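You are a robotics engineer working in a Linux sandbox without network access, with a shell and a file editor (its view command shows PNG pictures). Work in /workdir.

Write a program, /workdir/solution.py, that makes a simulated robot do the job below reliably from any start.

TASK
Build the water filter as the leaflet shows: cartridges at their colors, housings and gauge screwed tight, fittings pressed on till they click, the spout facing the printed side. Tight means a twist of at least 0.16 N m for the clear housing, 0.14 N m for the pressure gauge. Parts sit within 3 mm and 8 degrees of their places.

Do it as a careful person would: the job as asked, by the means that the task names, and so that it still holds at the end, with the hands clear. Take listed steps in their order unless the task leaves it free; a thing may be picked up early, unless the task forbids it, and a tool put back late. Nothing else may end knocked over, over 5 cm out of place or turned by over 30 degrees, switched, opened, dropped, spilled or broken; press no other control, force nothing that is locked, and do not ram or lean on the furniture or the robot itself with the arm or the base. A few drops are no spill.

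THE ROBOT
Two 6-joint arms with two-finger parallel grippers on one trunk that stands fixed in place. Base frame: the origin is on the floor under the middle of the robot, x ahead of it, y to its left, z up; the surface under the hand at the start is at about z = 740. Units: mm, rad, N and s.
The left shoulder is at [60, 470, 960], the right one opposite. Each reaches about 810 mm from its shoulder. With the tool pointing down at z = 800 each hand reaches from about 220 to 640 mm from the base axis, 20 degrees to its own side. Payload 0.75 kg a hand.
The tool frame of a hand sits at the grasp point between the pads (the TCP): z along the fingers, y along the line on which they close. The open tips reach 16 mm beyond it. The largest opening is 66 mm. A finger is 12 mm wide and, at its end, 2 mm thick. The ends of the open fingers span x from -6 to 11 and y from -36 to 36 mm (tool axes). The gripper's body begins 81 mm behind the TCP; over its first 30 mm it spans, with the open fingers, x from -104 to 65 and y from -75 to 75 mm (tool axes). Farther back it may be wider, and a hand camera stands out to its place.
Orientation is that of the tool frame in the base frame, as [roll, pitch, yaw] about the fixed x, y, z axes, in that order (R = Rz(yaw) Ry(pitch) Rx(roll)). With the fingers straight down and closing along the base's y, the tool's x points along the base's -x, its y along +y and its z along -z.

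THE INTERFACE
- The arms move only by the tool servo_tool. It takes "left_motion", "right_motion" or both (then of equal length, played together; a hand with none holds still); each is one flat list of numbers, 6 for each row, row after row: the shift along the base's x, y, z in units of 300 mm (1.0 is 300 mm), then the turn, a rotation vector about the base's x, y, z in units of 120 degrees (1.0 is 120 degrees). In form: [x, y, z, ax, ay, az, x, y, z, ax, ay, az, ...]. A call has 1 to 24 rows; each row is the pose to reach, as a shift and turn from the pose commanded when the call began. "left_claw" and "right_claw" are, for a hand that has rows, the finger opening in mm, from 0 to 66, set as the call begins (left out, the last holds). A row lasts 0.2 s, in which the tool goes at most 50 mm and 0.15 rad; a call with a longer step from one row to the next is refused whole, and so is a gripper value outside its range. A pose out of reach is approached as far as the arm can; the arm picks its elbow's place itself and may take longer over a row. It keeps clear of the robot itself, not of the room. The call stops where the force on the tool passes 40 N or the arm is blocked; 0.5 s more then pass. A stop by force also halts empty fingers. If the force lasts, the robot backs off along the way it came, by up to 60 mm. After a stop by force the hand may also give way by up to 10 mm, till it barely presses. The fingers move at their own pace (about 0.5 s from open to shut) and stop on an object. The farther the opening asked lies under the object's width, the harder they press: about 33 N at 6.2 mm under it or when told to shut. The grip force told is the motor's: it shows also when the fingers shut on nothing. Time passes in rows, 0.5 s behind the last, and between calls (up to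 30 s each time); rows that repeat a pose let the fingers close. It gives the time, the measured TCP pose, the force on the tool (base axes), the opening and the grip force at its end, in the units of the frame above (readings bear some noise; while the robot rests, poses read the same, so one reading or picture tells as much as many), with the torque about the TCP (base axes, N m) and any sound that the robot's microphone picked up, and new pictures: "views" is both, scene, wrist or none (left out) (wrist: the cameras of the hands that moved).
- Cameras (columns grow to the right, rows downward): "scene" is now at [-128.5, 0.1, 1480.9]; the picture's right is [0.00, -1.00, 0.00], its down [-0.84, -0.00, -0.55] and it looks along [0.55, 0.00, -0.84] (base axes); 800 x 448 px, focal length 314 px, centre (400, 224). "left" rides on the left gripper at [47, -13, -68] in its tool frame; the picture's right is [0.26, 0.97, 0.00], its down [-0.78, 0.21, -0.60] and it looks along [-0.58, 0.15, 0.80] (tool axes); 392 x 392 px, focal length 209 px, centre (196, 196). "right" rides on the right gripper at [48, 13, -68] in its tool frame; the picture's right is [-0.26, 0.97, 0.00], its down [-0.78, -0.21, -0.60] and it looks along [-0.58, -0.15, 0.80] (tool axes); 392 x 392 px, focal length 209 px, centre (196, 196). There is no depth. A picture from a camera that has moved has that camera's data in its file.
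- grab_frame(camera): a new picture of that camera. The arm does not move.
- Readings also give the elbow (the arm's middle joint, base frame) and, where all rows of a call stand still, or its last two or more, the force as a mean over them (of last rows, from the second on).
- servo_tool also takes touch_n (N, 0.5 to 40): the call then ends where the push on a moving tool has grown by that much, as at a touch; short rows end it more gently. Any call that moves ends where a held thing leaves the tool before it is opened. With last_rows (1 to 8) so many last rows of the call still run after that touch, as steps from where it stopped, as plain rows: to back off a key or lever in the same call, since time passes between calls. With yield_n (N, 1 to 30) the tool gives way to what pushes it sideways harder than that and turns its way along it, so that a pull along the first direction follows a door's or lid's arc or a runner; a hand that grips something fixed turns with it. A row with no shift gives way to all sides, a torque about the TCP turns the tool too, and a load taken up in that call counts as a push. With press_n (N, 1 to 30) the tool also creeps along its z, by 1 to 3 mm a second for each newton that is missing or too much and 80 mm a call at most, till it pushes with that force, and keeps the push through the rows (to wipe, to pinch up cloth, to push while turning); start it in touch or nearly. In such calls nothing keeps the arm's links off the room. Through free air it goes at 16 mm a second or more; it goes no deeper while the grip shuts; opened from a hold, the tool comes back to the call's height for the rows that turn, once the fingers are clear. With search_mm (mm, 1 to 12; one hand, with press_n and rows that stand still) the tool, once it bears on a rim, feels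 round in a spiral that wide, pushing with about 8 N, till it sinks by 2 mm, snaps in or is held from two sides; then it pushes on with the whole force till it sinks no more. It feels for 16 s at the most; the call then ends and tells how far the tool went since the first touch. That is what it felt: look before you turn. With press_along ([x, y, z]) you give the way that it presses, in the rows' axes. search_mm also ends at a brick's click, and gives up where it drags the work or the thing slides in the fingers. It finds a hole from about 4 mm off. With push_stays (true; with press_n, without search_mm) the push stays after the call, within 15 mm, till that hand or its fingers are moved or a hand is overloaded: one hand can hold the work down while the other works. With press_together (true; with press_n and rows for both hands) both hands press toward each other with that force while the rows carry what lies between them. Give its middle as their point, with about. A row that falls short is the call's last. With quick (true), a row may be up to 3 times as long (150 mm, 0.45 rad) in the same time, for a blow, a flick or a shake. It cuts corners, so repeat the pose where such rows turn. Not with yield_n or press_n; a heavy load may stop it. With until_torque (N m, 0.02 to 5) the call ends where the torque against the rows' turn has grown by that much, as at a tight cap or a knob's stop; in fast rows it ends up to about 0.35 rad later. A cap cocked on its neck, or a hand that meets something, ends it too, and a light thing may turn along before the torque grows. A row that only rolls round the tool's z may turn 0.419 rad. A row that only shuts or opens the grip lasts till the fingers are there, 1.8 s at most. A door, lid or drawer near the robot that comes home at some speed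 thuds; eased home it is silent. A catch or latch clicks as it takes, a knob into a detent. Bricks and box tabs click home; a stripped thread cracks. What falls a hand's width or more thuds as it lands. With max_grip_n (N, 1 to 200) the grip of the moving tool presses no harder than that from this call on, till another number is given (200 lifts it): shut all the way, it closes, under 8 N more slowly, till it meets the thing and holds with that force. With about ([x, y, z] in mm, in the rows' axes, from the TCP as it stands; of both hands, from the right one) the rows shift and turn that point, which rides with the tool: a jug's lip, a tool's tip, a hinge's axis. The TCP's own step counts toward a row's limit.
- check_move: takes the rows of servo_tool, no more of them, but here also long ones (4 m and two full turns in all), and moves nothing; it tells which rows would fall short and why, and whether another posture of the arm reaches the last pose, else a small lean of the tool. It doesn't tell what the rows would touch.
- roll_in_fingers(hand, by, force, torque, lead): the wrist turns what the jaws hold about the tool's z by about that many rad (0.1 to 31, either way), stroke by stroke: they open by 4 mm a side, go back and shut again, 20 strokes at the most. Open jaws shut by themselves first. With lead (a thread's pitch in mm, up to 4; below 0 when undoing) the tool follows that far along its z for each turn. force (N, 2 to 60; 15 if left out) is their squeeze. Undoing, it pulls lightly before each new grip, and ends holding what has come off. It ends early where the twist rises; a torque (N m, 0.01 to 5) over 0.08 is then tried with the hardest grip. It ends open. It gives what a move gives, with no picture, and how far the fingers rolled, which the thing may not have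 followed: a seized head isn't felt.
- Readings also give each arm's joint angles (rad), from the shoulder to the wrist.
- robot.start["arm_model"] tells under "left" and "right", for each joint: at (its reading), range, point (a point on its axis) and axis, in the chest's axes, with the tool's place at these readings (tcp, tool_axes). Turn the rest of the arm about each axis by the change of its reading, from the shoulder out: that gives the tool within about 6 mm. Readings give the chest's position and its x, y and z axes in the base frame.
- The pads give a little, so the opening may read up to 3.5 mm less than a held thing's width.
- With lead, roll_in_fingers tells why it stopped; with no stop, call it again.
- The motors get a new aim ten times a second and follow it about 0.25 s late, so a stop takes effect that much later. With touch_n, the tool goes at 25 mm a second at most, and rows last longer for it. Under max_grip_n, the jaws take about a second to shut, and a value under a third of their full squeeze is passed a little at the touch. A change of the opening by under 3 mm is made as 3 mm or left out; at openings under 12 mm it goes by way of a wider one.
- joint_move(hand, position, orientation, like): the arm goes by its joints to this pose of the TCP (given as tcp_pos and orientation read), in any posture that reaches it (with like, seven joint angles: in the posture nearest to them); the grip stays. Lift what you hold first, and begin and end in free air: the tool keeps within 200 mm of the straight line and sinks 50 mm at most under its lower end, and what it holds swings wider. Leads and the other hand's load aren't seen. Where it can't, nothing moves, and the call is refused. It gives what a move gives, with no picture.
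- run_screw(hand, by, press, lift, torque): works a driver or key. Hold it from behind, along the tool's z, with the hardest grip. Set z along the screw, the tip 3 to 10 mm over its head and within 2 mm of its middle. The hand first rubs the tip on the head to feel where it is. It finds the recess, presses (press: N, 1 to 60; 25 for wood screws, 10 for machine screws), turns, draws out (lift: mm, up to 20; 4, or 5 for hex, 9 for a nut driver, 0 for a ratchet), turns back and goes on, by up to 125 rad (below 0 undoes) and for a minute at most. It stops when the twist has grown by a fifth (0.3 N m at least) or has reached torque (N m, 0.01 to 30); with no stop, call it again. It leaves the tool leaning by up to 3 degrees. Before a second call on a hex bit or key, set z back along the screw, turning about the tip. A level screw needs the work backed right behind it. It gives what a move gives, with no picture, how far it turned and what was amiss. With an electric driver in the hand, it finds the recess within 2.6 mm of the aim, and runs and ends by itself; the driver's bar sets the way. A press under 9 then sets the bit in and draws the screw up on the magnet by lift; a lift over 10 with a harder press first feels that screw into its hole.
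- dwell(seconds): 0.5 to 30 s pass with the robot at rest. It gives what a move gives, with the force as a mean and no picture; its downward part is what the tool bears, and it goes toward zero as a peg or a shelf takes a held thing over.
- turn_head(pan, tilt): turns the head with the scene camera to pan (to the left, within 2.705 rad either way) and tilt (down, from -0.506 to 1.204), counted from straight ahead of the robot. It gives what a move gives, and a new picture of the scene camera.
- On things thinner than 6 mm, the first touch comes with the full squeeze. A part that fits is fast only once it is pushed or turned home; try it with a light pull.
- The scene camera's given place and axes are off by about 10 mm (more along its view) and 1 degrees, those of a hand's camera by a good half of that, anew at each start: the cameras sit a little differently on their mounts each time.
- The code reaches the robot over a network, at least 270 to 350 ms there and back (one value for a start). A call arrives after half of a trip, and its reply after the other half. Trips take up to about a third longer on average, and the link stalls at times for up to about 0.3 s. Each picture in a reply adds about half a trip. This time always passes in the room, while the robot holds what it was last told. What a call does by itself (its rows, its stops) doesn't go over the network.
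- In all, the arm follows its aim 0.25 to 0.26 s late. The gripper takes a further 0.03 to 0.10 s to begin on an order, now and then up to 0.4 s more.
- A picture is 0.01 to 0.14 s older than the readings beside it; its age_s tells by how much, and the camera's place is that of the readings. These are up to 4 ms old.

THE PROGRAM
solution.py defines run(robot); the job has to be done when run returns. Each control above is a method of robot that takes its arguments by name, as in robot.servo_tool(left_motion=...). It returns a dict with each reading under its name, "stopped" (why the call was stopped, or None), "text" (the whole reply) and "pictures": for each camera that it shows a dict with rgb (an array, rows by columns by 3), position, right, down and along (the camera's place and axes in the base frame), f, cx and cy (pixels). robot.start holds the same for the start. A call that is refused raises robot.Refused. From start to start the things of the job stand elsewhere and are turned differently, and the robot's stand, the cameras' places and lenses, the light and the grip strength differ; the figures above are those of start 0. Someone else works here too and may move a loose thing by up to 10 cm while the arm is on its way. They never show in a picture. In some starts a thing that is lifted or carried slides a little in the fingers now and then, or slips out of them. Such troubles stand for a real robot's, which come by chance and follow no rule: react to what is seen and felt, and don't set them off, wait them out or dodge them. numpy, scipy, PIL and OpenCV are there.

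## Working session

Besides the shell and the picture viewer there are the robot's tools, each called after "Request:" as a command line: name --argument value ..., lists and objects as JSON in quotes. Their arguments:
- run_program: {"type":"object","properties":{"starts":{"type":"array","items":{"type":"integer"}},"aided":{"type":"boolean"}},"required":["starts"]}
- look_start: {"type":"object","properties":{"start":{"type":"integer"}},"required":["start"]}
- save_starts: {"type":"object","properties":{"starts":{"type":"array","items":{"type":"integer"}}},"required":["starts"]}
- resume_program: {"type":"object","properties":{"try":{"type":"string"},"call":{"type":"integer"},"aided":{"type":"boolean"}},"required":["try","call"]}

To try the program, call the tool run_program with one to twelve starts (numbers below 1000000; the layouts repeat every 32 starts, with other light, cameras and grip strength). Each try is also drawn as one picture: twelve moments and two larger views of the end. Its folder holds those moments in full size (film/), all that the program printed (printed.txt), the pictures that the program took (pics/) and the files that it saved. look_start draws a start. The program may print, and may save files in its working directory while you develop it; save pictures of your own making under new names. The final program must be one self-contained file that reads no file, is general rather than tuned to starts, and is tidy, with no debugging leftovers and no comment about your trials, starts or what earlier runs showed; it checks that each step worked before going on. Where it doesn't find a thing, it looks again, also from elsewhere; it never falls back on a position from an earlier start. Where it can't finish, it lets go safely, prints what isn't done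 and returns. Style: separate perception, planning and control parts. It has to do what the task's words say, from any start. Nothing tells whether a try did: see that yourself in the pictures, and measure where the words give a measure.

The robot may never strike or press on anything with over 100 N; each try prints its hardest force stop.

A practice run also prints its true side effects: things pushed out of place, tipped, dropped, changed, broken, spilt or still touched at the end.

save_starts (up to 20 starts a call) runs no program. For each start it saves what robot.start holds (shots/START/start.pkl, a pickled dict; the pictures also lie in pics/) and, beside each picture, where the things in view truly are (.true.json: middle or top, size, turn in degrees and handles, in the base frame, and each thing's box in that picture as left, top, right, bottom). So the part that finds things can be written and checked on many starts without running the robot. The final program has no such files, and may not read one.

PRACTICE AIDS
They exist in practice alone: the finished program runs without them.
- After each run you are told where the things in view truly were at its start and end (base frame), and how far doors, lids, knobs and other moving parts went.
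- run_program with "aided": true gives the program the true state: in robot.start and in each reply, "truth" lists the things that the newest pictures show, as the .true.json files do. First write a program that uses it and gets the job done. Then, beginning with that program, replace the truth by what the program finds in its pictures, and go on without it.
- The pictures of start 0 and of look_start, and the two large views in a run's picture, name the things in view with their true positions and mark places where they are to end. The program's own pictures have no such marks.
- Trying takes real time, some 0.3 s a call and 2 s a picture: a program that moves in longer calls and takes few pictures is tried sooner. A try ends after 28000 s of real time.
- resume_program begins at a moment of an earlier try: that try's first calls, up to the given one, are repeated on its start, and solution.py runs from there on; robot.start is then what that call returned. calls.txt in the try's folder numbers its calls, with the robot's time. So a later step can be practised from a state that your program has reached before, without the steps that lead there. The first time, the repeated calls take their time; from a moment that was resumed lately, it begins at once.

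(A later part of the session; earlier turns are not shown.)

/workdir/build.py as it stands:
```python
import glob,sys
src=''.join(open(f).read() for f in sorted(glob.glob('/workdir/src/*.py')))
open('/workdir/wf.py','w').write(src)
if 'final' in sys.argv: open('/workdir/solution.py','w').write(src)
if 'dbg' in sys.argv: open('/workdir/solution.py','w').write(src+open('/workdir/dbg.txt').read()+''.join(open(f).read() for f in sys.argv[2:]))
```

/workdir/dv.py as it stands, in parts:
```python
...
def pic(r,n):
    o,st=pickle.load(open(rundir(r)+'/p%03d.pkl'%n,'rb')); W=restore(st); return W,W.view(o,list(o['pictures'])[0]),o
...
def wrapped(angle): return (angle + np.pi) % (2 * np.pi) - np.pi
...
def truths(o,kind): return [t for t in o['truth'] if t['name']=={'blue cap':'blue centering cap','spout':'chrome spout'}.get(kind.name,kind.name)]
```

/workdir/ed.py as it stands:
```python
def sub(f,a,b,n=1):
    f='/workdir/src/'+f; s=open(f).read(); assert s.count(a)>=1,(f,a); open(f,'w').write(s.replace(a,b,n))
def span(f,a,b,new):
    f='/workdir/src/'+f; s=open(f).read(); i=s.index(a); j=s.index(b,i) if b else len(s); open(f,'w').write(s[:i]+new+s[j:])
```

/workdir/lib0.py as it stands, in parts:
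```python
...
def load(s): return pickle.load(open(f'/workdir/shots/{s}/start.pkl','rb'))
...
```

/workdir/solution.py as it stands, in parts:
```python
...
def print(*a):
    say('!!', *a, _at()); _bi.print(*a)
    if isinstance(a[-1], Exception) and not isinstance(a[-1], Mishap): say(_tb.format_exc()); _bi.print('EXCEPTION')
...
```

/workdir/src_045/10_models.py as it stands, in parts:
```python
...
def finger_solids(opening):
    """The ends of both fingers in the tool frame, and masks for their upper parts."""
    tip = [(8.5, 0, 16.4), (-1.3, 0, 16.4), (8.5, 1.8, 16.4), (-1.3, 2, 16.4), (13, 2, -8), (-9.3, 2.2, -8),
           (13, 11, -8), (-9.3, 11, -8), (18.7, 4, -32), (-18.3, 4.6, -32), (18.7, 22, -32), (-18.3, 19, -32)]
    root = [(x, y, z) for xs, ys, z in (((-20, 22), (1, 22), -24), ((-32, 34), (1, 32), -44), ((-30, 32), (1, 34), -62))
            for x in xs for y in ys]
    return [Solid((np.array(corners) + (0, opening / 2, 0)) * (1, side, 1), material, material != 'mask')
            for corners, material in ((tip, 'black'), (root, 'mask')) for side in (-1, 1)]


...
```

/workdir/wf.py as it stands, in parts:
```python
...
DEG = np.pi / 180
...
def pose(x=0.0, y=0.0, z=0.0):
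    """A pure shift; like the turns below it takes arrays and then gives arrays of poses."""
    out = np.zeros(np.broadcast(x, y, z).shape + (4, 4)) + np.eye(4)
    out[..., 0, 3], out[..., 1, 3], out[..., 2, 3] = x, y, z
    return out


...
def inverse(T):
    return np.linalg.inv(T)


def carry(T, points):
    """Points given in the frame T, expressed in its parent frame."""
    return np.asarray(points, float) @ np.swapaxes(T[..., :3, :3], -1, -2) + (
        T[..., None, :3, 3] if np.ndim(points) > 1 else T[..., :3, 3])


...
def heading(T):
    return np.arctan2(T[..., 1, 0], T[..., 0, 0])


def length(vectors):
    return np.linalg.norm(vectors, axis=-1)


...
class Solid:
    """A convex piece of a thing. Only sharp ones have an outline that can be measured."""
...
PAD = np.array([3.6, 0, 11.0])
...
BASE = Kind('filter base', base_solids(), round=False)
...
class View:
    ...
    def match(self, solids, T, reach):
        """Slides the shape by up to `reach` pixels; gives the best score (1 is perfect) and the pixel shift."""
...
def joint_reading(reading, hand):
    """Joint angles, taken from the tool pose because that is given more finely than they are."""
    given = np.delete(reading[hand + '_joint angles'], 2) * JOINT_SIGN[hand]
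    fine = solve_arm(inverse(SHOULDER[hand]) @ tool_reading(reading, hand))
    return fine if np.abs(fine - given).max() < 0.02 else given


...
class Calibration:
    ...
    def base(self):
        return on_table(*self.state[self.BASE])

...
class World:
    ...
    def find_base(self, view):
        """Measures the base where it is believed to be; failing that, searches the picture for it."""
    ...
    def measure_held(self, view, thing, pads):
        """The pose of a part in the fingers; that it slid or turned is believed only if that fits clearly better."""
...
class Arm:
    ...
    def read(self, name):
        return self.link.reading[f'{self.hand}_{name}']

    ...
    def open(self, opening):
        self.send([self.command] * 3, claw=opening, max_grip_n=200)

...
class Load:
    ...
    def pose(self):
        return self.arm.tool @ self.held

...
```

View /workdir/v/a.png

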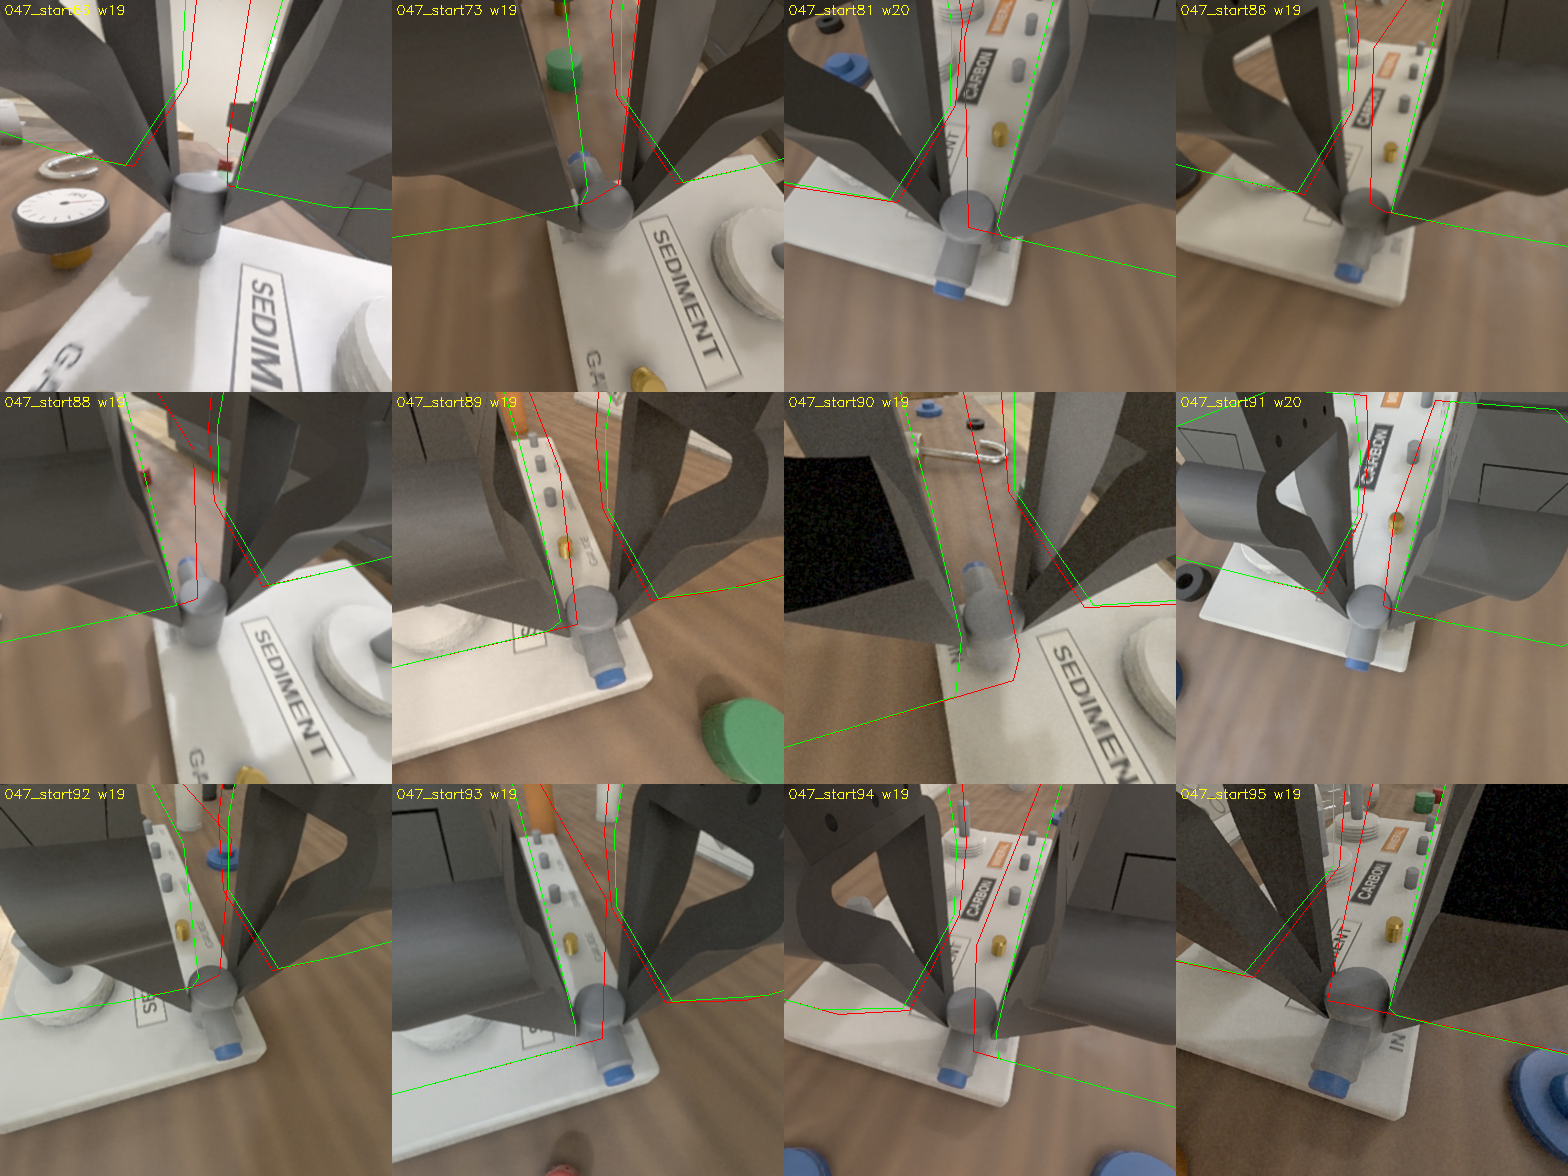

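```bash
cd /workdir && cat dbg.txt; sed -n 1,60p src/30_space.py; grep -ln measure_held t*.py
```

```text
# ---------------- DEBUG TAIL
import pickle as _pk, time as _tm, traceback as _tb, os as _os, builtins as _bi
np.set_printoptions(precision=1, suppress=True, linewidth=200)
_OUT = None
def wrapped(angle): return (angle + np.pi) % (2 * np.pi) - np.pi
def say(*a): _bi.print(*a, file=_OUT, flush=True)
_NAMES = {'blue cap': 'blue centering cap', 'spout': 'chrome spout'}
_S = dict(job=None, n=0, truth=[], pic=0, t0=0)
def _truth(kind, p):
    T = [t for t in _S['truth'] if t['name'] == _NAMES.get(kind.name, kind.name)]
    return min(T, key=lambda t: length(np.array(t['centre']) - p)) if T else None
def _terr(kind, T):
    c = carry(T, (0, 0, kind.height / 2)); t = _truth(kind, c)
    if t is None or length(np.array(t['centre']) - c) > 60: return 'notruth'
    b = _truth(BASE, c)
    yaw = ' Tyaw %.0f' % ((t['yaw'] - b['yaw'] + 180) % 360 - 180) if b and not kind.round else ''
    return 'est-true %s tilt %s/%.0f' % (c - t['centre'] - _S.get('off', 0), t.get('tilt'), np.arccos(np.clip(T[2, 2], -1, 1)) / DEG) + yaw
def _wrap(cls, name, after=None, before=None):
    f = getattr(cls, name)
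    def g(*a, **k):
        if before: before(*a, **k)
        r = f(*a, **k)
        if after: after(r, *a, **k)
        return r
    setattr(cls, name, staticmethod(g) if isinstance(cls.__dict__[name], staticmethod) else g)
def _state():
    w = _S['job'].world; c = w.calibration
    return dict(cal=(c.state.copy(), c.covariance.copy(), c.mounts), table=w.table.pose, leaflet=w.leaflet.pose, base=w.base.pose,
                parts=[(t.pose, t.rest, t.doubt, None if t.mount is None else t.mount.copy()) for t in w.parts], wood=dict(w.wood), tumbled=w.tumbled)
def _call(r, link, control, **k):
    _S['n'] += 1
    if r.get('truth'): _S['truth'] = r['truth']
    if r.get('heard'): say('      heard', r['heard'])
    if r.get('stopped'): say('      STOP', r['stopped'][:90])
    if 'out of reach' in r['text']: say('      REACH', [l for l in r['text'].split('\n') if 'out of reach' in l])
    if r.get('pictures') and _S['job']:
        _S['pic'] += 1; _pk.dump((r, _state()), open('p%03d.pkl' % _S['pic'], 'wb'))
_wrap(Link, 'call', _call)
def _sent(r, a, *x, **k):
    with open('c.txt', 'a') as f: _bi.print(_S['n'], a.hand[0], *(a.command / DEG).round(3), *(a.q / DEG).round(3), *a.read('ft_force'), *a.read('wrist_torque'), a.width, file=f)
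_wrap(Arm, 'send', _sent)
def _at(): return '[%d p%d %.0fs]' % (_S['n'], _S['pic'], _tm.time() - _S['t0'])
def _fs(f): return 'FAIL' if f is None else 'share %.2f n%d' % (f.share, f.points)
_wrap(World, 'refine', lambda r, w, v, t, rad: say('    refine p%d' % _S['pic'], t.kind.name, 'r%.0f' % rad, 'ok' if r else 'FAIL', _fs(max(_S['fits'], key=lambda f: f.share)), t.spot[:2, 3], 'rest', t.rest, _terr(t.kind, t.pose)), lambda *a: _S.update(fits=[]))
_wrap(World, 'measure', lambda r, w, v, t, *c: say('    measure p%d' % _S['pic'], t.kind.name, 'ok' if r else 'FAIL', _fs(max(_S['fits'], key=lambda f: f.points * (1 - .45 / max(f.share, .01)))), '%s %s' % (between(_S['mp'], t.pose) / np.repeat((1, DEG), 3), _terr(t.kind, t.pose))), lambda w, v, t, *c: _S.update(mp=t.pose, fits=[]))
_wrap(World, 'sits', lambda r, w, v, p: say('    sits', r, _at()))
_wrap(World, 'askew', lambda r, w, v, t, *a: say('    askew p%d' % _S['pic'], t.kind.name, _fs(r), '' if r.pose is None else '%s %s' % (carry(r.pose, t.kind.middle), _terr(t.kind, r.pose))))
_wrap(World, 'identify', lambda r, w, v, t, *a: say('    identify', t.kind.name, r, t.rest, _at()))
_wrap(Job, 'take_stock', lambda r, j: j.world.missing() and say('  STOCK missing', [t.kind.name for t in j.world.missing()], _at()))
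_wrap(World, 'measure_held', lambda r, w, v, t, c: say('    held p%d' % _S['pic'], t.kind.name, _fs(r), '' if r is None else '%s %s' % (between(t.pose, r.pose) / np.repeat((1, DEG), 3), _terr(t.kind, r.pose))))
def _ob(w, *a, **k): _S['b'] = w.calibration.base
def _oa(r, w, v, *a, **k):
    t = _truth(BASE, w.base.pose[:3, 3]); b = w.base.pose
    if r and t and length(v.camera[:3, 3] - b[:3, 3]) < 500: _S['off'] = np.r_[b[:2, 3] - t['centre'][:2], 0]
    if not _S.get('quiet'): say('    base p%d' % _S['pic'], _fs(_S.get('fit')) if r else 'FAIL ' + _fs(_S.get('fit')), 'moved', between(_S['b'], b)[[0, 1, 5]] / (1, 1, DEG), '' if t is None else 'est-true %s %.1f' % (b[:2, 3] - t['centre'][:2], wrapped(heading(b) - t['yaw'] * DEG) / DEG))
_wrap(World, 'observe_base', _oa, _ob)
_fo = fit_outline
def fit_outline(*a, **k): _S['fit'] = _fo(*a, **k); _S['fits'] = _S.get('fits', [])[-40:] + [_S['fit']]; return _S['fit']
_wrap(World, 'calibrate', lambda r, *a: (_S.update(quiet=0), say('  calibrated', r, _at())), lambda *a: _S.update(quiet=1))
def _db(w, *a): _S['miss'] = w.missing()
_wrap(World, 'discover', lambda r, w, *a: _S['miss'] and say('    discover p%d' % _S['pic'], [(t.kind.name, None if t.pose is None else t.spot[:2, 3].round().tolist()) for t in _S['miss']] if len(_S['miss']) < 9 else [t.kind.name for t in w.missing()]), _db)
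def _mv(j, t, m):
    T = t.pose @ m.turn @ m.grasp.tool
    say('  pick', t.kind.name, m.hand, 'cost %.1f' % m.cost, 'grasp', grasps_of(t.kind).index(m.grasp), 'w', m.grasp.width, 'lean %.0f>%.0f' % (lean(T) / DEG, lean(m.target @ m.grasp.tool) / DEG), 'to', m.target[:2, 3], 'rest', m.rest, _at())
_wrap(Job, 'pick', None, _mv)
_wrap(Job, 'close_on', lambda r, j, a, T, g: say('    gripped w %.1f err' % a.width, a.error(T, PAD) / np.repeat((1, DEG), 3), 'q', (a.q / DEG).round(), _at()))
def _snap(j, p):
    say('STEP', p, 'part' if p.part else '', 'seen' * int(p.seen), 'fixed' * int(p.fixed), _at())
    _pk.dump((_state(), [(None if q.part is None else j.world.parts.index(q.part), q.fixed, q.seen) for q in j.places], {h: (a.command, a.bias, a.drag) for h, a in j.arms.items()}), open('s%d.pkl' % _S['n'], 'wb'))
_wrap(Job, 'advance', None, _snap)
_wrap(Job, 'drag', lambda r, j, way, h, g: say('    dragged', between(way[-1], j.world.base.pose) / np.repeat((1, DEG), 3), _at()), lambda j, way, h, g: say('  drag', h, way[0][:2, 3], way[-1][:2, 3], 'turn %.0f' % (wrapped(heading(way[-1]) - heading(way[0])) / DEG), 'lean %.0f' % (lean(g.tool) / DEG), _at()))
_wrap(Arm, 'enter', lambda r, a, T, p, *d: say('    enter left %.1f' % r, a.error(T, p) / np.repeat((1, DEG), 3), 'F %.1f' % a.bearing(), 'q', (a.q / DEG).round(), _at()))
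_wrap(Arm, 'glide', lambda r, a, T, p, *x: say('    glide left %.1f' % r, a.error(T, p) / np.repeat((1, DEG), 3), 'F %.1f' % a.bearing(), _at()))
_wrap(Job, 'press', lambda r, j, a, *x: say('    press', j.link.clicked, 'dz %.1f F %.1f' % (a.tool[2, 3] - _S['z'], a.bearing()), 'ft', a.read('ft_force'), _at()), lambda j, a, *x: _S.update(z=a.tool[2, 3]))
_wrap(Job, 'tighten', lambda r, a: say('    tighten', r, 'tw %.2f' % a.twisting(), 'M', a.read('wrist_torque')[2], 'turn %.1f' % ((a.q[5] - _S['z']) / DEG), 'total %.2f' % (_S.pop('roll', 0) / 2 / np.pi), _at()), lambda a: _S.update(z=a.q[5]))
_wrap(Arm, 'roll', lambda r, a, ang, *x, **k: k and _S.update(roll=_S.get('roll', 0) + a.q[5] - _S['q6']), lambda a, *x, **k: _S.update(q6=a.q[5]))
def print(*a):
    say('!!', *a, _at()); _bi.print(*a)
    if isinstance(a[-1], Exception) and not isinstance(a[-1], Mishap): say(_tb.format_exc()); _bi.print('EXCEPTION')
def run(robot):
    global _OUT
    _OUT = open('t.txt', 'w'); _S['t0'] = _tm.time()
    try:
        job = _S['job'] = MAKE(robot)
        SETUP(job)
        job.run()
    except Exception:
        say(_tb.format_exc()); _bi.print('CRASH')
def SETUP(job): pass

def MAKE(robot): return Job(robot)
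def _resumed(robot, file):
    d = _pk.load(open('/workdir/runs/' + file, 'rb'))
    st = d[1] if '/p' in file else d[0]
    W = World.__new__(World); c = W.calibration = Calibration.__new__(Calibration); c.state, c.covariance, c.mounts = st['cal']
    W.table = Thing(TABLE, st['table']); W.leaflet = Thing(LEAFLET, st['leaflet']); W.base = Thing(BASE, st['base']); W.refuted = []; W.wood = st['wood']; W.tumbled = st.get('tumbled', False)
    W.parts = [Thing(k, *p) for k, p in zip(PARTS, st['parts'])]
    init = World.__init__; World.__init__ = lambda self, start: self.__dict__.update(W.__dict__)
    job = Job(robot); World.__init__ = init
    if '/s' in file:
        for p, (i, *f) in zip(job.places, d[1]): p.part, p.fixed, p.seen = None if i is None else job.world.parts[i], bool(f[0] and p.fixing), f[-1]
        for h, a in job.arms.items(): a.bias, a.drag = d[2][h][1:]
        job.survey = lambda: True
    return job


# ======================================================================================== planning

HOVER = 40.0
CLEAR_OF_PLATFORM = 197.0
CLEAR_OF_ARCH = range(-105, 106, 15)
BODY_POINTS = surface_points(HAND_BODY, 20)
APPROACH_POINTS = surface_points(HAND_BODY + [solid.moved(pose(z=-HOVER)) for solid in HAND_BODY], 22)
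ROBOT_BULK = [(box((-300, 190), (-700, 700), (765, 838), 'mask'), np.eye(4))] + [
    (drum(105, -130, 60, 'mask'), SHOULDER[hand]) for hand in HANDS]


@cache
def finger_points(opening):
    tips, roots = finger_solids(opening)[:2], finger_solids(opening)[2:]
    return np.vstack([tips[0].vertices[:4], tips[1].vertices[:4], surface_points(tips, 8), surface_points(roots, 16)])


class Relief:
    """Height map of everything that the hands must keep off."""
    CELL, CORNER, SHAPE = 2.0, np.array([-100.0, -950.0]), (650, 950)

    def __init__(self, pieces):
        self.heights = np.zeros(self.SHAPE, np.float32)
        self._grown = {}
        for solid, T in [*pieces, *ROBOT_BULK]:
            cells = self.cells(carry(T, solid.vertices))
            low = cells.min(0)
            inside = np.zeros(cells.max(0) - low + 1, np.uint8)
            cv2.fillConvexPoly(inside, cv2.convexHull((cells - low)[:, ::-1].astype(np.int32)), 1)
            cells = np.argwhere(inside) + low
            planes = solid.planes @ inverse(T)
            roofs = planes[planes[:, 2] > 0.25]
            tops = (-(roofs[:, 3] + (cells * self.CELL + self.CORNER) @ roofs[:, :2].T) / roofs[:, 2]).min(1)
            np.maximum.at(self.heights, tuple(cells.T), tops)

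    def cells(self, points):
        return np.rint((points[..., :2] - self.CORNER) / self.CELL).astype(np.int32).clip(0, np.subtract(self.SHAPE, 1))

    def grown(self, margin):
        if margin not in self._grown:
            disc = cv2.getStructuringElement(cv2.MORPH_ELLIPSE, (2 * int(margin / self.CELL) + 1,) * 2)
            self._grown[margin] = cv2.dilate(self.heights, disc) + min(margin, 25)
        return self._grown[margin]

    def clear(self, points, margin, floor=0.0):
        """Whether all points (last but one axis) keep the margin from things, and `floor` from the table.

        Slanted fingertips fit into the gap between the table and the robot's platform.
        """
        cells, x, z = self.cells(points), points[..., 0], points[..., 2]
        in_gap = (x < CLEAR_OF_PLATFORM) & (z < 762 + 2 * (x - 181).clip(0))
        return (z > np.maximum(self.grown(margin)[cells[..., 0], cells[..., 1]] * ~in_gap, TABLE_Z + floor)).all(-1)

    def room(self, T, opening):
        """For each tool pose: 0 if the hand would touch on its way in, 1 if it just fits, up to 3 if it has plenty of room."""
        grades = np.zeros(len(T), int)
        for first in range(0, len(T), 500):
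            batch = T[first:first + 500].astype(np.float32)
t29.py
t30.py
t66.py
```

```bash
cd /workdir && cat > t108.py <<'E'
from dv import *
import re,wf
old=wf.finger_solids
def new(opening):
    S=old(opening); Y=(3,4.5,5.5)
    root = [(x, y, z) for xs, ys, z in (((-20, 22), (Y[0], 22), -24), ((-32, 34), (Y[1], 32), -44), ((-30, 32), (Y[2], 34), -62)) for x in xs for y in ys]
    return S[:2]+[Solid((np.array(root) + (0, opening / 2, 0)) * (1, side, 1), 'mask', False) for side in (-1, 1)]
out=[]
for r in sorted(glob.glob('runs/047_*'))[int(sys.argv[1])::2]:
    L=open(r+'/t.txt').read().split('\n')
    for i,l in enumerate(L):
        m=re.match(r'\s+held p(\d+) (.*?) (share|FAIL)',l)
        if not m or not L[i-1].startswith('    base p'+m.group(1)): continue
        n=int(m.group(1)); res=[]
        for f in (old,new):
            wf.finger_solids=f
            W,v,o=pic(r[5:],n); hand=list(o['pictures'])[0]; q=joint_reading(o,hand)
            tool=W.calibration.tool(hand,q)
            th=min([t for t in W.parts if t.kind.name==m.group(2) and t.pose is not None],key=lambda t:length(carry(t.pose,t.kind.middle)-tool[:3,3]))
            held=inverse(tool)@th.pose
            ok=W.find_base(v); tool=W.calibration.tool(hand,q); th.pose=tool@held
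            fit=W.measure_held(v,th,tool@pose(*PAD))
            T=th.pose if fit is None else fit.pose
            c=carry(T,(0,0,th.kind.height/2)); tr=truths(o,th.kind); b=truths(o,BASE)
            if not tr or not b: break
            t=min(tr,key=lambda t:length(np.array(t['centre'])-c)); b=b[0]
            e=c-t['centre']-np.r_[W.base.pose[:2,3]-b['centre'][:2],0]
            yaw=0 if th.kind.round else wrapped(2*(heading(T)-heading(W.base.pose)-(t['yaw']-b['yaw'])*DEG))/2/DEG
            res.append((None if fit is None else (fit.share,fit.points),e,np.arccos(np.clip(T[2,2],-1,1))/DEG-(t.get('tilt') or 0),yaw,ok))
        if len(res)==2: out.append((r[5:],n,m.group(2),res))
pickle.dump(out,open('t108_%s.pkl'%sys.argv[1],'wb'))
E
(OMP_NUM_THREADS=1 OPENBLAS_NUM_THREADS=1 python3 t108.py 0 & sleep 3; OMP_NUM_THREADS=1 OPENBLAS_NUM_THREADS=1 python3 t108.py 1; wait) 2>&1 | tail; cat > t109.py <<'E'
import pickle,numpy as np
O=sum((pickle.load(open('t108_%d.pkl'%k,'rb')) for k in (0,1)),[])
for kind in sorted({o[2] for o in O}):
    R=[o for o in O if o[2]==kind]
    for k in (0,1):
        r=[o[3][k] for o in R]; e=np.array([np.linalg.norm(x[1][:2]) for x in r]); z=np.abs([x[1][2] for x in r]); t=np.abs([x[2] for x in r]); y=np.abs([x[3] for x in r])
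        print('%-20s %s n%3d fail %d basefail %d pts %3.0f share %.2f xy med %.2f p90 %.2f max %.1f | z %.2f %.1f | tilt %.1f %.1f %.0f | yaw %.1f %.1f'%(kind,'on'[k],len(r),sum(x[0] is None for x in r),sum(not x[4] for x in r),np.mean([x[0][1] for x in r if x[0]]),np.mean([x[0][0] for x in r if x[0]]),np.median(e),np.percentile(e,90),e.max(),np.median(z),z.max(),np.median(t),np.percentile(t,90),t.max(),np.median(y),y.max()))
E
python3 t109.py
```

```text
black cartridge      o n 24 fail 0 basefail 0 pts 109 share 0.97 xy med 0.85 p90 1.33 max 1.5 | z 0.38 0.9 | tilt 0.5 0.8 1 | yaw 0.0 0.0
black cartridge      n n 24 fail 0 basefail 0 pts 109 share 0.97 xy med 0.85 p90 1.33 max 1.5 | z 0.38 0.9 | tilt 0.5 0.8 1 | yaw 0.0 0.0
blue cap             o n 86 fail 0 basefail 0 pts  82 share 0.91 xy med 0.65 p90 1.13 max 1.4 | z 0.49 1.8 | tilt 0.4 1.9 4 | yaw 0.0 0.0
blue cap             n n 86 fail 0 basefail 0 pts  90 share 0.90 xy med 0.66 p90 1.14 max 1.4 | z 0.51 1.7 | tilt 0.4 1.6 4 | yaw 0.0 0.0
clear housing        o n 72 fail 0 basefail 0 pts 174 share 0.87 xy med 0.82 p90 1.38 max 1.8 | z 0.87 1.7 | tilt 0.3 0.5 1 | yaw 0.0 0.0
clear housing        n n 72 fail 0 basefail 0 pts 174 share 0.87 xy med 0.82 p90 1.38 max 1.8 | z 0.87 1.7 | tilt 0.3 0.5 1 | yaw 0.0 0.0
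green flow knob      o n 25 fail 0 basefail 0 pts  78 share 0.80 xy med 0.59 p90 1.15 max 1.3 | z 0.34 1.3 | tilt 0.4 1.9 7 | yaw 0.0 0.0
green flow knob      n n 25 fail 0 basefail 0 pts  79 share 0.79 xy med 0.59 p90 1.08 max 1.3 | z 0.34 1.3 | tilt 0.4 2.1 6 | yaw 0.0 0.0
inlet elbow          o n 25 fail 2 basefail 0 pts  76 share 0.91 xy med 8.76 p90 9.40 max 9.6 | z 0.52 2.0 | tilt 0.5 1.2 19 | yaw 0.4 8.9
inlet elbow          n n 25 fail 0 basefail 0 pts  88 share 0.86 xy med 8.80 p90 9.14 max 9.6 | z 0.67 1.8 | tilt 0.5 0.9 2 | yaw 0.5 2.8
orange cartridge     o n 24 fail 0 basefail 0 pts 137 share 0.88 xy med 0.62 p90 1.02 max 1.2 | z 0.39 1.0 | tilt 0.3 0.5 1 | yaw 0.0 0.0
orange cartridge     n n 24 fail 0 basefail 0 pts 137 share 0.88 xy med 0.62 p90 1.02 max 1.2 | z 0.39 1.0 | tilt 0.3 0.5 1 | yaw 0.0 0.0
pressure gauge       o n 25 fail 0 basefail 0 pts 137 share 0.95 xy med 0.56 p90 1.09 max 1.8 | z 1.33 1.8 | tilt 0.8 1.4 2 | yaw 0.0 0.0
pressure gauge       n n 25 fail 0 basefail 0 pts 137 share 0.95 xy med 0.59 p90 1.10 max 1.8 | z 1.34 1.8 | tilt 0.8 1.4 2 | yaw 0.0 0.0
red port cap         o n 24 fail 2 basefail 0 pts  39 share 0.85 xy med 0.60 p90 1.15 max 3.0 | z 0.52 1.4 | tilt 0.3 3.3 21 | yaw 0.0 0.0
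red port cap         n n 24 fail 0 basefail 0 pts  50 share 0.84 xy med 0.64 p90 1.37 max 3.4 | z 0.61 3.2 | tilt 0.3 3.2 19 | yaw 0.0 0.0
rubber seal          o n112 fail 0 basefail 0 pts  73 share 0.93 xy med 0.74 p90 1.31 max 1.8 | z 0.50 3.3 | tilt 0.9 4.8 180 | yaw 0.0 0.0
rubber seal          n n112 fail 0 basefail 0 pts  75 share 0.94 xy med 0.76 p90 1.31 max 1.8 | z 0.53 3.3 | tilt 1.2 4.7 180 | yaw 0.0 0.0
spout                o n 23 fail 0 basefail 0 pts 196 share 0.77 xy med 17.68 p90 18.63 max 19.5 | z 0.69 1.1 | tilt 0.5 2.8 4 | yaw 87.8 89.7
spout                n n 23 fail 0 basefail 0 pts 198 share 0.77 xy med 17.68 p90 18.63 max 19.5 | z 0.70 1.2 | tilt 0.5 2.8 4 | yaw 87.7 89.7
white cartridge      o n 24 fail 0 basefail 0 pts  86 share 0.91 xy med 0.81 p90 1.10 max 1.3 | z 0.40 1.2 | tilt 0.4 0.7 1 | yaw 0.0 0.0
white cartridge      n n 24 fail 0 basefail 0 pts  86 share 0.90 xy med 0.81 p90 1.10 max 1.3 | z 0.40 1.2 | tilt 0.4 0.7 1 | yaw 0.0 0.0
```

```bash
cd /workdir && cp -r src src_047 && python3 - <<'E'
from ed import *
sub('10_models.py',"(((-20, 22), (1, 22), -24), ((-32, 34), (1, 32), -44), ((-30, 32), (1, 34), -62))","(((-20, 22), (3, 22), -24), ((-32, 34), (4.5, 32), -44), ((-30, 32), (5.5, 34), -62))",1)
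E
sed -n 121p src/10_models.py; awk '/\[1040 |\[105[0-9] |\[104[0-9] /{f=1} f{print} /\[1085 /{exit}' runs/047_start91/t.txt | cut -c1-220; sed -n 1070,1078p runs/047_start91/calls.txt | cut -c1-250
```

```text
    root = [(x, y, z) for xs, ys, z in (((-20, 22), (3, 22), -24), ((-32, 34), (4.5, 32), -44), ((-30, 32), (5.5, 34), -62))
1070 1970.0 s servo_tool
1071 1974.2 s servo_tool
1072 1975.2 s servo_tool
1073 1977.0 s servo_tool
1074 1978.4 s servo_tool
1075 1980.5 s servo_tool
1076 1981.7 s joint_move
1077 1985.7 s servo_tool
1078 1986.8 s joint_move
```

```bash
cd /workdir && cat src/40_control.py
```

```text
# ========================================================================================= control

class Mishap(Exception):
    """A step did not go as it should."""


class Overload(Mishap):
    """The robot stopped at its force limit; in a stretched arm, friction makes up most of that force."""


TROUBLES = Mishap, ValueError, RuntimeError, cv2.error


class Link:
    """The connection to the robot, its newest reading, and whether a click was heard."""

    def __init__(self, robot):
        self.robot, self.reading, self.clicked = robot, robot.start, False

    def call(self, control, **arguments):
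        try:
            self.reading = getattr(self.robot, control)(**arguments)
        except self.robot.Refused as refusal:
            raise Mishap(f'{control} was refused: {refusal}')
        self.clicked |= any(word in str(self.reading.get('heard', '')) for word in ('snap', 'click'))
        return self.reading

    def overview(self):
        return self.call('turn_head', pan=0.0, tilt=0.87)


STIFFNESS = np.array([220, 220, 380, 66, 200, 10.4])
HAUL_LEADS = np.array([6, 0.85, 0.75, 8, 3, 5.5]) * DEG
EVERY_JOINT = np.ones(6)


class Arm:
    """One soft arm. A joint moves only once its command is beyond the edge of a band of friction around it.

    Poses are true tool poses; `point` is the point of the tool frame that has to be exact.
    """

    def __init__(self, link, hand, calibration):
        self.link, self.hand, self.calibration = link, hand, calibration
        self.bias, self.drag = np.zeros((2, 6)), 5.0
        self.resync()

    def read(self, name):
        return self.link.reading[f'{self.hand}_{name}']

    @property
    def q(self):
        return joint_reading(self.link.reading, self.hand)

    @property
    def tool(self):
        return self.calibration.tool(self.hand, self.q)

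    @property
    def width(self):
        return self.read('gripper_width')

    def posture(self, T):
        q = self.calibration.joints(self.hand, T)
        if not ((q > JOINT_LOW) & (q < JOINT_HIGH)).all():
            raise Mishap('a pose is out of reach')
        return q

    def error(self, T, point):
        tool = self.tool
        return np.r_[carry(T, point) - carry(tool, point), rotation_vector(T @ inverse(tool))]

    def edge(self, q, direction):
        """How far the commands lead the joints when these just slide in the given directions (0: rest mid-band)."""
        weight = gravity_torques(q)
        middle = weight * (0, -0.16, -0.09, -0.56, -0.3, 0) + (0, -0.17, 0, 0, 0, 0)
        half = np.array([0.16, 0.5 + 0.08 * abs(weight[1]), 0.44, 0.15, 0.22, 0.21])
        return (middle + direction * half) * DEG + self.bias[0] * (1 - direction) / 2 + self.bias[1] * (1 + direction) / 2

    def bearing(self):
        """The upward force on the tool, from the torque of the shoulder, less that joint's friction on the way down."""
        axes, origins, frames = joint_axes(self.q)
        return -axes[1] @ np.cross(origins[3], self.read('ft_force')) / length(frames[-1][:2, 3]) - self.drag

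    # ---- commands

    def resync(self):
        """Makes the robot's commanded pose a known one, at which the arm rests."""
        self.command = self.q + self.edge(self.q, 0 * EVERY_JOINT)
        T = SHOULDER[self.hand] @ forward(self.command)
        self.link.call('joint_move', hand=self.hand, position=T[:3, 3].tolist(),
                       orientation=Rotation.from_matrix(T[:3, :3]).as_euler('xyz').tolist(),
                       like=np.insert(self.command * JOINT_SIGN[self.hand], 2, 0).tolist())

    @staticmethod
    def subdivide(commands):
        """The rows that lead through the commands without a step that is too long."""
        rows = []
        for start, end in zip(commands, commands[1:]):
            most_turn, count = (0.4 if np.allclose(start[:5], end[:5], 0, 1e-9) else 0.14), 1
            while True:
                poses = forward(np.linspace(start, end, count + 1))
                steps = np.array([between(A, B) for A, B in zip(poses, poses[1:])])
                excess = max(length(steps[:, :3]).max() / 45, length(steps[:, 3:]).max() / most_turn,
                             np.abs(end - start).max() / count / 0.4)
                if excess <= 1:
                    break
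                count = int(count * excess) + 1
            rows += list(np.linspace(start, end, count + 1)[1:])
        return rows

    def send(self, commands, claw=None, **options):
        """Plays joint commands. False if a torque limit ended them."""
        rows = self.subdivide([self.command, *commands])
        if claw is not None:
            options[self.hand + '_claw'] = float(claw)
        while rows:
            count, start = len(rows) if len(rows) <= 24 else 18, forward(self.command)
            motion = [np.r_[(T - start)[:3, 3] / 300, rotation_vector(T @ inverse(start)) / (120 * DEG)]
                      for T in forward(rows[:count])]
            reading = self.link.call('servo_tool', **{self.hand + '_motion': np.ravel(motion).tolist()}, **options)
            self.command, rows = rows[count - 1], rows[count:]
            if reading['stopped'] or 'out of reach' in reading['text']:
                miss = between(forward(self.command), forward(self.q))
                self.resync()
                if 'the torque grew' in str(reading['stopped']):
                    return False
                if 'passed its limit' in str(reading['stopped']):
                    raise Overload(reading['stopped'])
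                if reading['stopped'] or length(miss[:3]) > 20 or length(miss[3:]) > 0.2:
                    raise Mishap(reading['stopped'] or 'a pose is out of reach')
        return True

    def follow(self, postures, **options):
        """Goes through free air by way of these postures, and learns about friction from where it ends."""
        start = self.q
        steps = np.diff([start, *postures], axis=0)
        commands = [q + self.edge(q, (step / max(0.04 * np.abs(step).max(), 0.02 * DEG)).clip(-1, 1))
                    for q, step in zip(postures, steps)]
        self.send(commands + commands[-1:], **options)
        last, direction = steps[-1], np.sign(steps[-1])
        miss = self.command - self.q - self.edge(self.q, direction)
        sliding = np.abs(last) > max(0.15 * DEG, 0.04 * np.abs(last).max())
        for joint in np.flatnonzero(sliding & (np.abs(miss) < 0.6 * DEG)):
            self.bias[int(last[joint] > 0), joint] += 0.15 * miss[joint]
        self.bias = self.bias.clip(-0.35 * DEG, 0.35 * DEG)
        if last[1] > 0.2 * DEG and self.q[1] - start[1] > DEG:
            self.drag += 0.3 * self.bearing()

    def line(self, T, step=12.0, **options):
        start = self.tool
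        change = between(start, T)
        count = int(max(length(change[:3]) / step, length(change[3:]) / 0.12)) + 1
        self.follow([self.posture(blend(start, T, share)) for share in np.linspace(0, 1, count + 1)[1:]], **options)

    def relax(self):
        self.send([self.q + self.edge(self.q, 0 * EVERY_JOINT)])

    def photograph(self):
        self.send([self.command], views='wrist')
        return self.link.reading

    def grip(self, force):
        self.send([self.command] * (4 if force > 100 else 8 if force > 8 else 14), claw=0, max_grip_n=force)

    def open(self, opening):
        self.send([self.command] * 3, claw=opening, max_grip_n=200)

    def roll(self, angle, pace, **options):
        count = int(abs(angle) / pace) + 1
        return self.send(self.command + np.outer(np.linspace(0, angle, count + 1)[1:], np.eye(6)[5]), **options)

    def strain(self, q, force, point):
        """The command at which the tool, standing at q, presses with the force.

        The elbow rests mid-band, as its friction would read as a large force.
        """
        lead = jacobian(q, point)[:3].T @ force / 1000 / STIFFNESS
        return q + self.edge(q, (lead / (0.3 * DEG)).clip(-1, 1) * (1, 1, 0, 1, 1, 1)) + lead

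    def twisting(self):
        """The torque (N m) with which the wrist's last joint pulls beyond its friction."""
        return STIFFNESS[5] * (self.command - self.q - self.edge(self.q, EVERY_JOINT))[5]

    # ---- fine motion

    def correction(self, J, wanted, reluctance, joints):
        """The joint motion that gives the wanted one, preferring joints that are about to slide, and the lead it needs."""
        q, count = self.q, len(joints)
        lead = self.command - q
        slack = np.r_[(self.edge(q, EVERY_JOINT) - lead)[joints], (lead - self.edge(q, -EVERY_JOINT))[joints]].clip(0)
        penalty = np.diag(1 / np.tile(reluctance, 2) / DEG + slack / (0.37 * DEG) ** 2)
        both = nnls(np.vstack([np.hstack([J, -J]), penalty]), np.r_[wanted, np.zeros(2 * count)], maxiter=500)[0]
        motion = both[:count] - both[count:]
        lead = np.where(motion > 0, slack[:count], -slack[count:]) * np.where(np.abs(motion) > 0.3 * DEG, 1, 0.7)
        return np.where(np.abs(motion) > 0.02 * DEG, 0.8 * motion + lead, 0)

    def nudge(self, T, point):
        weights = 1 / np.array([0.3, 0.3, 0.7, 0.5 * DEG, 0.5 * DEG, 0.7 * DEG])
        self.send([self.command + self.correction(jacobian(self.q, point) * weights[:, None], self.error(T, point) * weights,
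                                                  np.full(6, 1.5), np.arange(6))])

    def settle(self, T, point, tolerance=0.7, tries=8):
        for _ in range(tries):
            if length(self.error(T, point) / (1, 1, 2, 1.7 * DEG, 1.7 * DEG, 2.5 * DEG)) < tolerance:
                break
            self.nudge(T, point)

    def glide(self, T, point, step=3.0, limit=4.0):
        """Creeps straight down to T until it meets something; gives the height that is left."""
        left = -self.error(T, point)[2]
        for _ in range(12 + int(left)):
            if left < 0.6:
                break
            self.nudge(raised(T, max(0, left - step)), point)
            before, left = left, -self.error(T, point)[2]
            if before - left < 0.3 * min(step, before) and self.bearing() > limit:
                break
        return left

    def line_up(self, T, point):
        """Sets all joints but the shoulder so that the shoulder alone will bring the tool down to T."""
        weights, others = 1 / np.array([0.2, 0.2, 0.6 * DEG, 0.6 * DEG, DEG]), np.array([0, 2, 3, 4, 5])
        for _ in range(14):
            q = self.q
            resting = (q + self.edge(q, 0 * EVERY_JOINT))[2]
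            for _ in range(3):
                q[1] += (carry(T, point) - carry(self.calibration.tool(self.hand, q), point))[2] / jacobian(q, point)[2, 1]
            tool, J, command = self.calibration.tool(self.hand, q), jacobian(q, point), self.command.copy()
            error = np.r_[(carry(T, point) - carry(tool, point))[:2], rotation_vector(T @ inverse(tool))]
            if length(error[:2]) > 0.4 or length(error[2:4]) > 1.2 * DEG:
                J = np.delete(J - np.outer(J[:, 1], J[2] / J[2, 1]), 2, 0)[:, others]
                command[others] += self.correction(J * weights[:, None], error * weights, (0.7, 0.4, 1.5, 1.5, 1.5), others)
            elif abs(command[2] - resting) < 0.15 * DEG:
                break
            if command[2] == self.command[2]:
                command[2] = resting
            self.send([command])

    def sink(self, T, point, step=2.0, limit=4.0):
        """Lowers the tool by the shoulder alone to the height of T, until it meets something; gives the height left."""
        left = -self.error(T, point)[2]
        for _ in range(30):
            if left < 0.5:
                break
            q, command = self.q, self.command.copy()
            command[1] = max(command[1], (q + self.edge(q, EVERY_JOINT))[1] - 0.1 * DEG)
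            command[1] -= min(left, step) / jacobian(q, point)[2, 1]
            self.send([command])
            before, left = left, -self.error(T, point)[2]
            if before - left < 0.3 * min(step, before) and self.bearing() > limit:
                break
        return left

    def enter(self, T, point, depth, limit):
        """Passes through T, exactly just below it, and goes on down by `depth`; gives the depth that is left."""
        self.line(raised(T, 5), 5)
        self.line_up(raised(T, -1), point)
        return self.sink(raised(T, -depth), point, limit=limit)

    def haul(self, poses):
        """Pulls something heavy along the tool poses, taking most of its weight off the table meanwhile."""
        start, lift, stops = self.tool, jacobian(self.q, PAD)[:3].T @ (0, 0, 5) / 1000 / STIFFNESS, 0
        lead = lift
        for T in raised(np.array([start, start, *poses, poses[-1]]), 2):
            q = self.posture(T)
            command = q + self.edge(q, ((q - self.q) / (0.3 * DEG)).clip(-1, 1)) + lead
            try:
                self.send(np.linspace(self.command, command, 4 + int(abs(q - self.q)[2] / (0.7 * DEG)))[1:])
                lead = (lead + 0.5 * (q - self.q)).clip(-HAUL_LEADS, HAUL_LEADS)
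            except Overload:
                lead, stops = lift, stops + 1
                if stops > 3:
                    raise
        self.line(poses[-1])
```

```bash
cd /workdir && n=$(grep -n 'Could not draw back' runs/047_start91/t.txt | cut -d: -f1); sed -n "$((n-24)),$((n+16))p" runs/047_start91/t.txt | cut -c1-220; awk '$1>=1066 && $1<=1078' runs/047_start91/c.txt
```

```text
    enter left 0.5 [ 0.5 -1.   3.5 -0.2 -0.4 -0. ] F -0.4 q [-32.  24.  65.  -0.  91.  -2.] [953 p143 1767s]
    glide left -1.2 [ 0.2 -0.8  1.2 -0.4 -0.2 -0.2] F -1.0 [977 p143 1797s]
    base p144 share 1.00 n187 moved [ 0.1 -0.2 -0. ] est-true [-6.3  0.3] -0.0
    held p144 clear housing share 0.96 n158 [ 1.3 -0.4 -0.1 -0.2 -0.6 -0.1] est-true [ 0.5 -0.7 -1.3] tilt 0/0
STEP clear housing of stage 1 part   [981 p144 1812s]
    base p145 share 1.00 n214 moved [ 0.1  0.6 -0.2] est-true [-5.8  0.4] -0.2
    measure p145 clear housing ok share 1.00 n100 [-0.3 -0.6 -1.7 -0.1  0.  -0. ] est-true [-0.4  0.3 -1.8] tilt 0/0
    sits True [982 p145 1813s]
STEP clear housing of stage 1 part seen  [982 p145 1813s]
    base p146 share 1.00 n151 moved [-0.7  0.4  0. ] est-true [-6.3 -0.4] -0.2
      STOP stopped in row 7 (left hand): the torque grew by the amount asked; the commanded pose is n
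    tighten True tw 0.43 M 0.59 turn 12.7 total 2.96 [1061 p146 2133s]
      REACH ["left hand out of reach, approached as far as the arm can: row 1 (row 1: the arm can't take that pose from this posture; short by 0.0 mm and 0.052 rad)"]
STEP clear housing of stage 1 part  fixed [1064 p146 2138s]
    base p147 share 1.00 n154 moved [ 0.7 -0.3  0. ] est-true [-6.   0.4] -0.2
    measure p147 clear housing ok share 0.99 n115 [-1.  -0.4 -1.   0.   0.   0. ] est-true [-0.4 -0.4 -1.6] tilt 0/0
    sits True [1065 p147 2139s]
STEP clear housing of stage 2    [1065 p147 2139s]
    base p148 share 0.98 n87 moved [-0.3  0.1 -0.1] est-true [-6.1  0.1] -0.2
    refine p149 clear housing r2 ok share 0.48 n87 [ 563.4 -364.4] rest 1 est-true [-0.6 -1.7  0.8] tilt 90/90
  pick clear housing right cost 5.3 grasp 74 w 56.5 lean 30>60 to [355.  45.] rest 0 [1070 p149 2156s]
    refine p150 clear housing r5 FAIL share 0.38 n74 [ 563.4 -364.4] rest 1 est-true [-0.6 -1.7  0.8] tilt 90/90
!! Mishap: the clear housing is not where it was [1072 p150 2159s]
      STOP stopped in row 4 (right hand): the force on the tool passed its limit at 40 N (the reading
!! Could not draw back: stopped in row 4 (right hand): the force on the tool passed its limit at 40 N (the readings are from after the stop); the commanded pose is now the measured one [1076 p150 2161s]
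STEP clear housing of stage 2    [1078 p150 2163s]
    base p151 share 0.98 n87 moved [-0.1  0.  -0. ] est-true [-6.1  0. ] -0.3
    refine p152 clear housing r25 ok share 0.76 n76 [ 561.4 -362.4] rest 1 est-true [-2.6  0.3  0.8] tilt 90/90
    refine p153 clear housing r2 ok share 0.76 n143 [ 560.9 -363.7] rest 1 est-true [-3.2 -1.1  0.8] tilt 90/90
  pick clear housing right cost 6.2 grasp 74 w 56.5 lean 30>60 to [400.  60.] rest 0 [1083 p153 2183s]
    refine p154 clear housing r5 FAIL share 0.36 n71 [ 560.9 -363.7] rest 1 est-true [-3.2 -1.1  0.8] tilt 90/90
!! Mishap: the clear housing is not where it was [1085 p154 2187s]
STEP clear housing of stage 2    [1090 p154 2190s]
    base p155 share 0.99 n87 moved [-0.  0. -0.] est-true [-6.1 -0. ] -0.3
    refine p156 clear housing r25 ok share 0.83 n71 [ 560.9 -363.3] rest 1 est-true [-3.1 -0.7  0.8] tilt 90/90
    refine p157 clear housing r2 ok share 0.43 n74 [ 562.  -364.1] rest 1 est-true [-2.  -1.5  0.8] tilt 90/90
    refine p157 spout r2 ok share 0.53 n89 [ 410.4 -397.1] rest 1 est-true [-12.   13.5   0.6] tilt 96/96 Tyaw 146
  pick clear housing right cost 7.2 grasp 74 w 56.5 lean 30>60 to [385.  15.] rest 0 [1097 p157 2212s]
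    refine p158 clear housing r5 FAIL share 0.36 n71 [ 562.  -364.1] rest 1 est-true [-2.  -1.5  0.8] tilt 90/90
    glide left -0.3 [0.8 0.4 0.3 0.1 0.2 0.2] F -9.9 [1102 p158 2217s]
    gripped w 55.7 err [ 1.3  0.3 -0.1  0.1  0.2  0.3] q [ 3. 61. 48. 22. 89. 45.] [1106 p158 2219s]
1066 l 50.235 -16.358 100.11 0.068 94.788 -0.142 50.062 -15.168 100.322 0.091 94.33 0.073 7.6 7.5 4.1 0.25 -0.18 -0.04 65.9
1069 r 1.139 63.238 28.783 22.446 104.867 49.618 1.03 63.811 28.946 22.327 104.979 50.236 -2.9 -0.6 3.5 0.06 0.33 0.11 65.4
1070 r 1.139 63.238 28.783 22.446 104.867 49.618 1.092 64.043 28.693 22.22 105.127 50.12 -26.4 -1.3 0.7 0.04 -0.28 -0.11 65.4
1071 r 1.521 63.129 35.865 21.862 98.727 47.021 1.55 63.669 36.032 21.703 98.808 47.318 -7.4 -0.8 3.1 0.11 0.16 0.06 65.4
1072 r 1.521 63.129 35.865 21.862 98.727 47.021 1.55 63.64 36.128 21.7 98.745 47.293 -8.2 -0.5 3.1 0.07 0.14 0.08 65.4
1073 r 1.517 61.907 35.723 21.812 98.851 47.249 1.526 63.777 36.047 21.646 98.745 47.343 1.3 0.6 -2.5 0.11 -0.15 -0.08 65.4
1074 r 1.517 61.907 35.723 21.812 98.851 47.249 1.516 63.724 36.133 21.641 98.717 47.322 5.6 0.7 -1.6 0.1 -0.05 -0.05 65.4
1077 r -50.224 -16.337 100.084 -0.152 94.498 -0.229 -50.095 -14.684 99.695 -0.092 95.046 -0.165 8.7 -7.8 6.6 0.34 0.19 -0.07 65.4
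```

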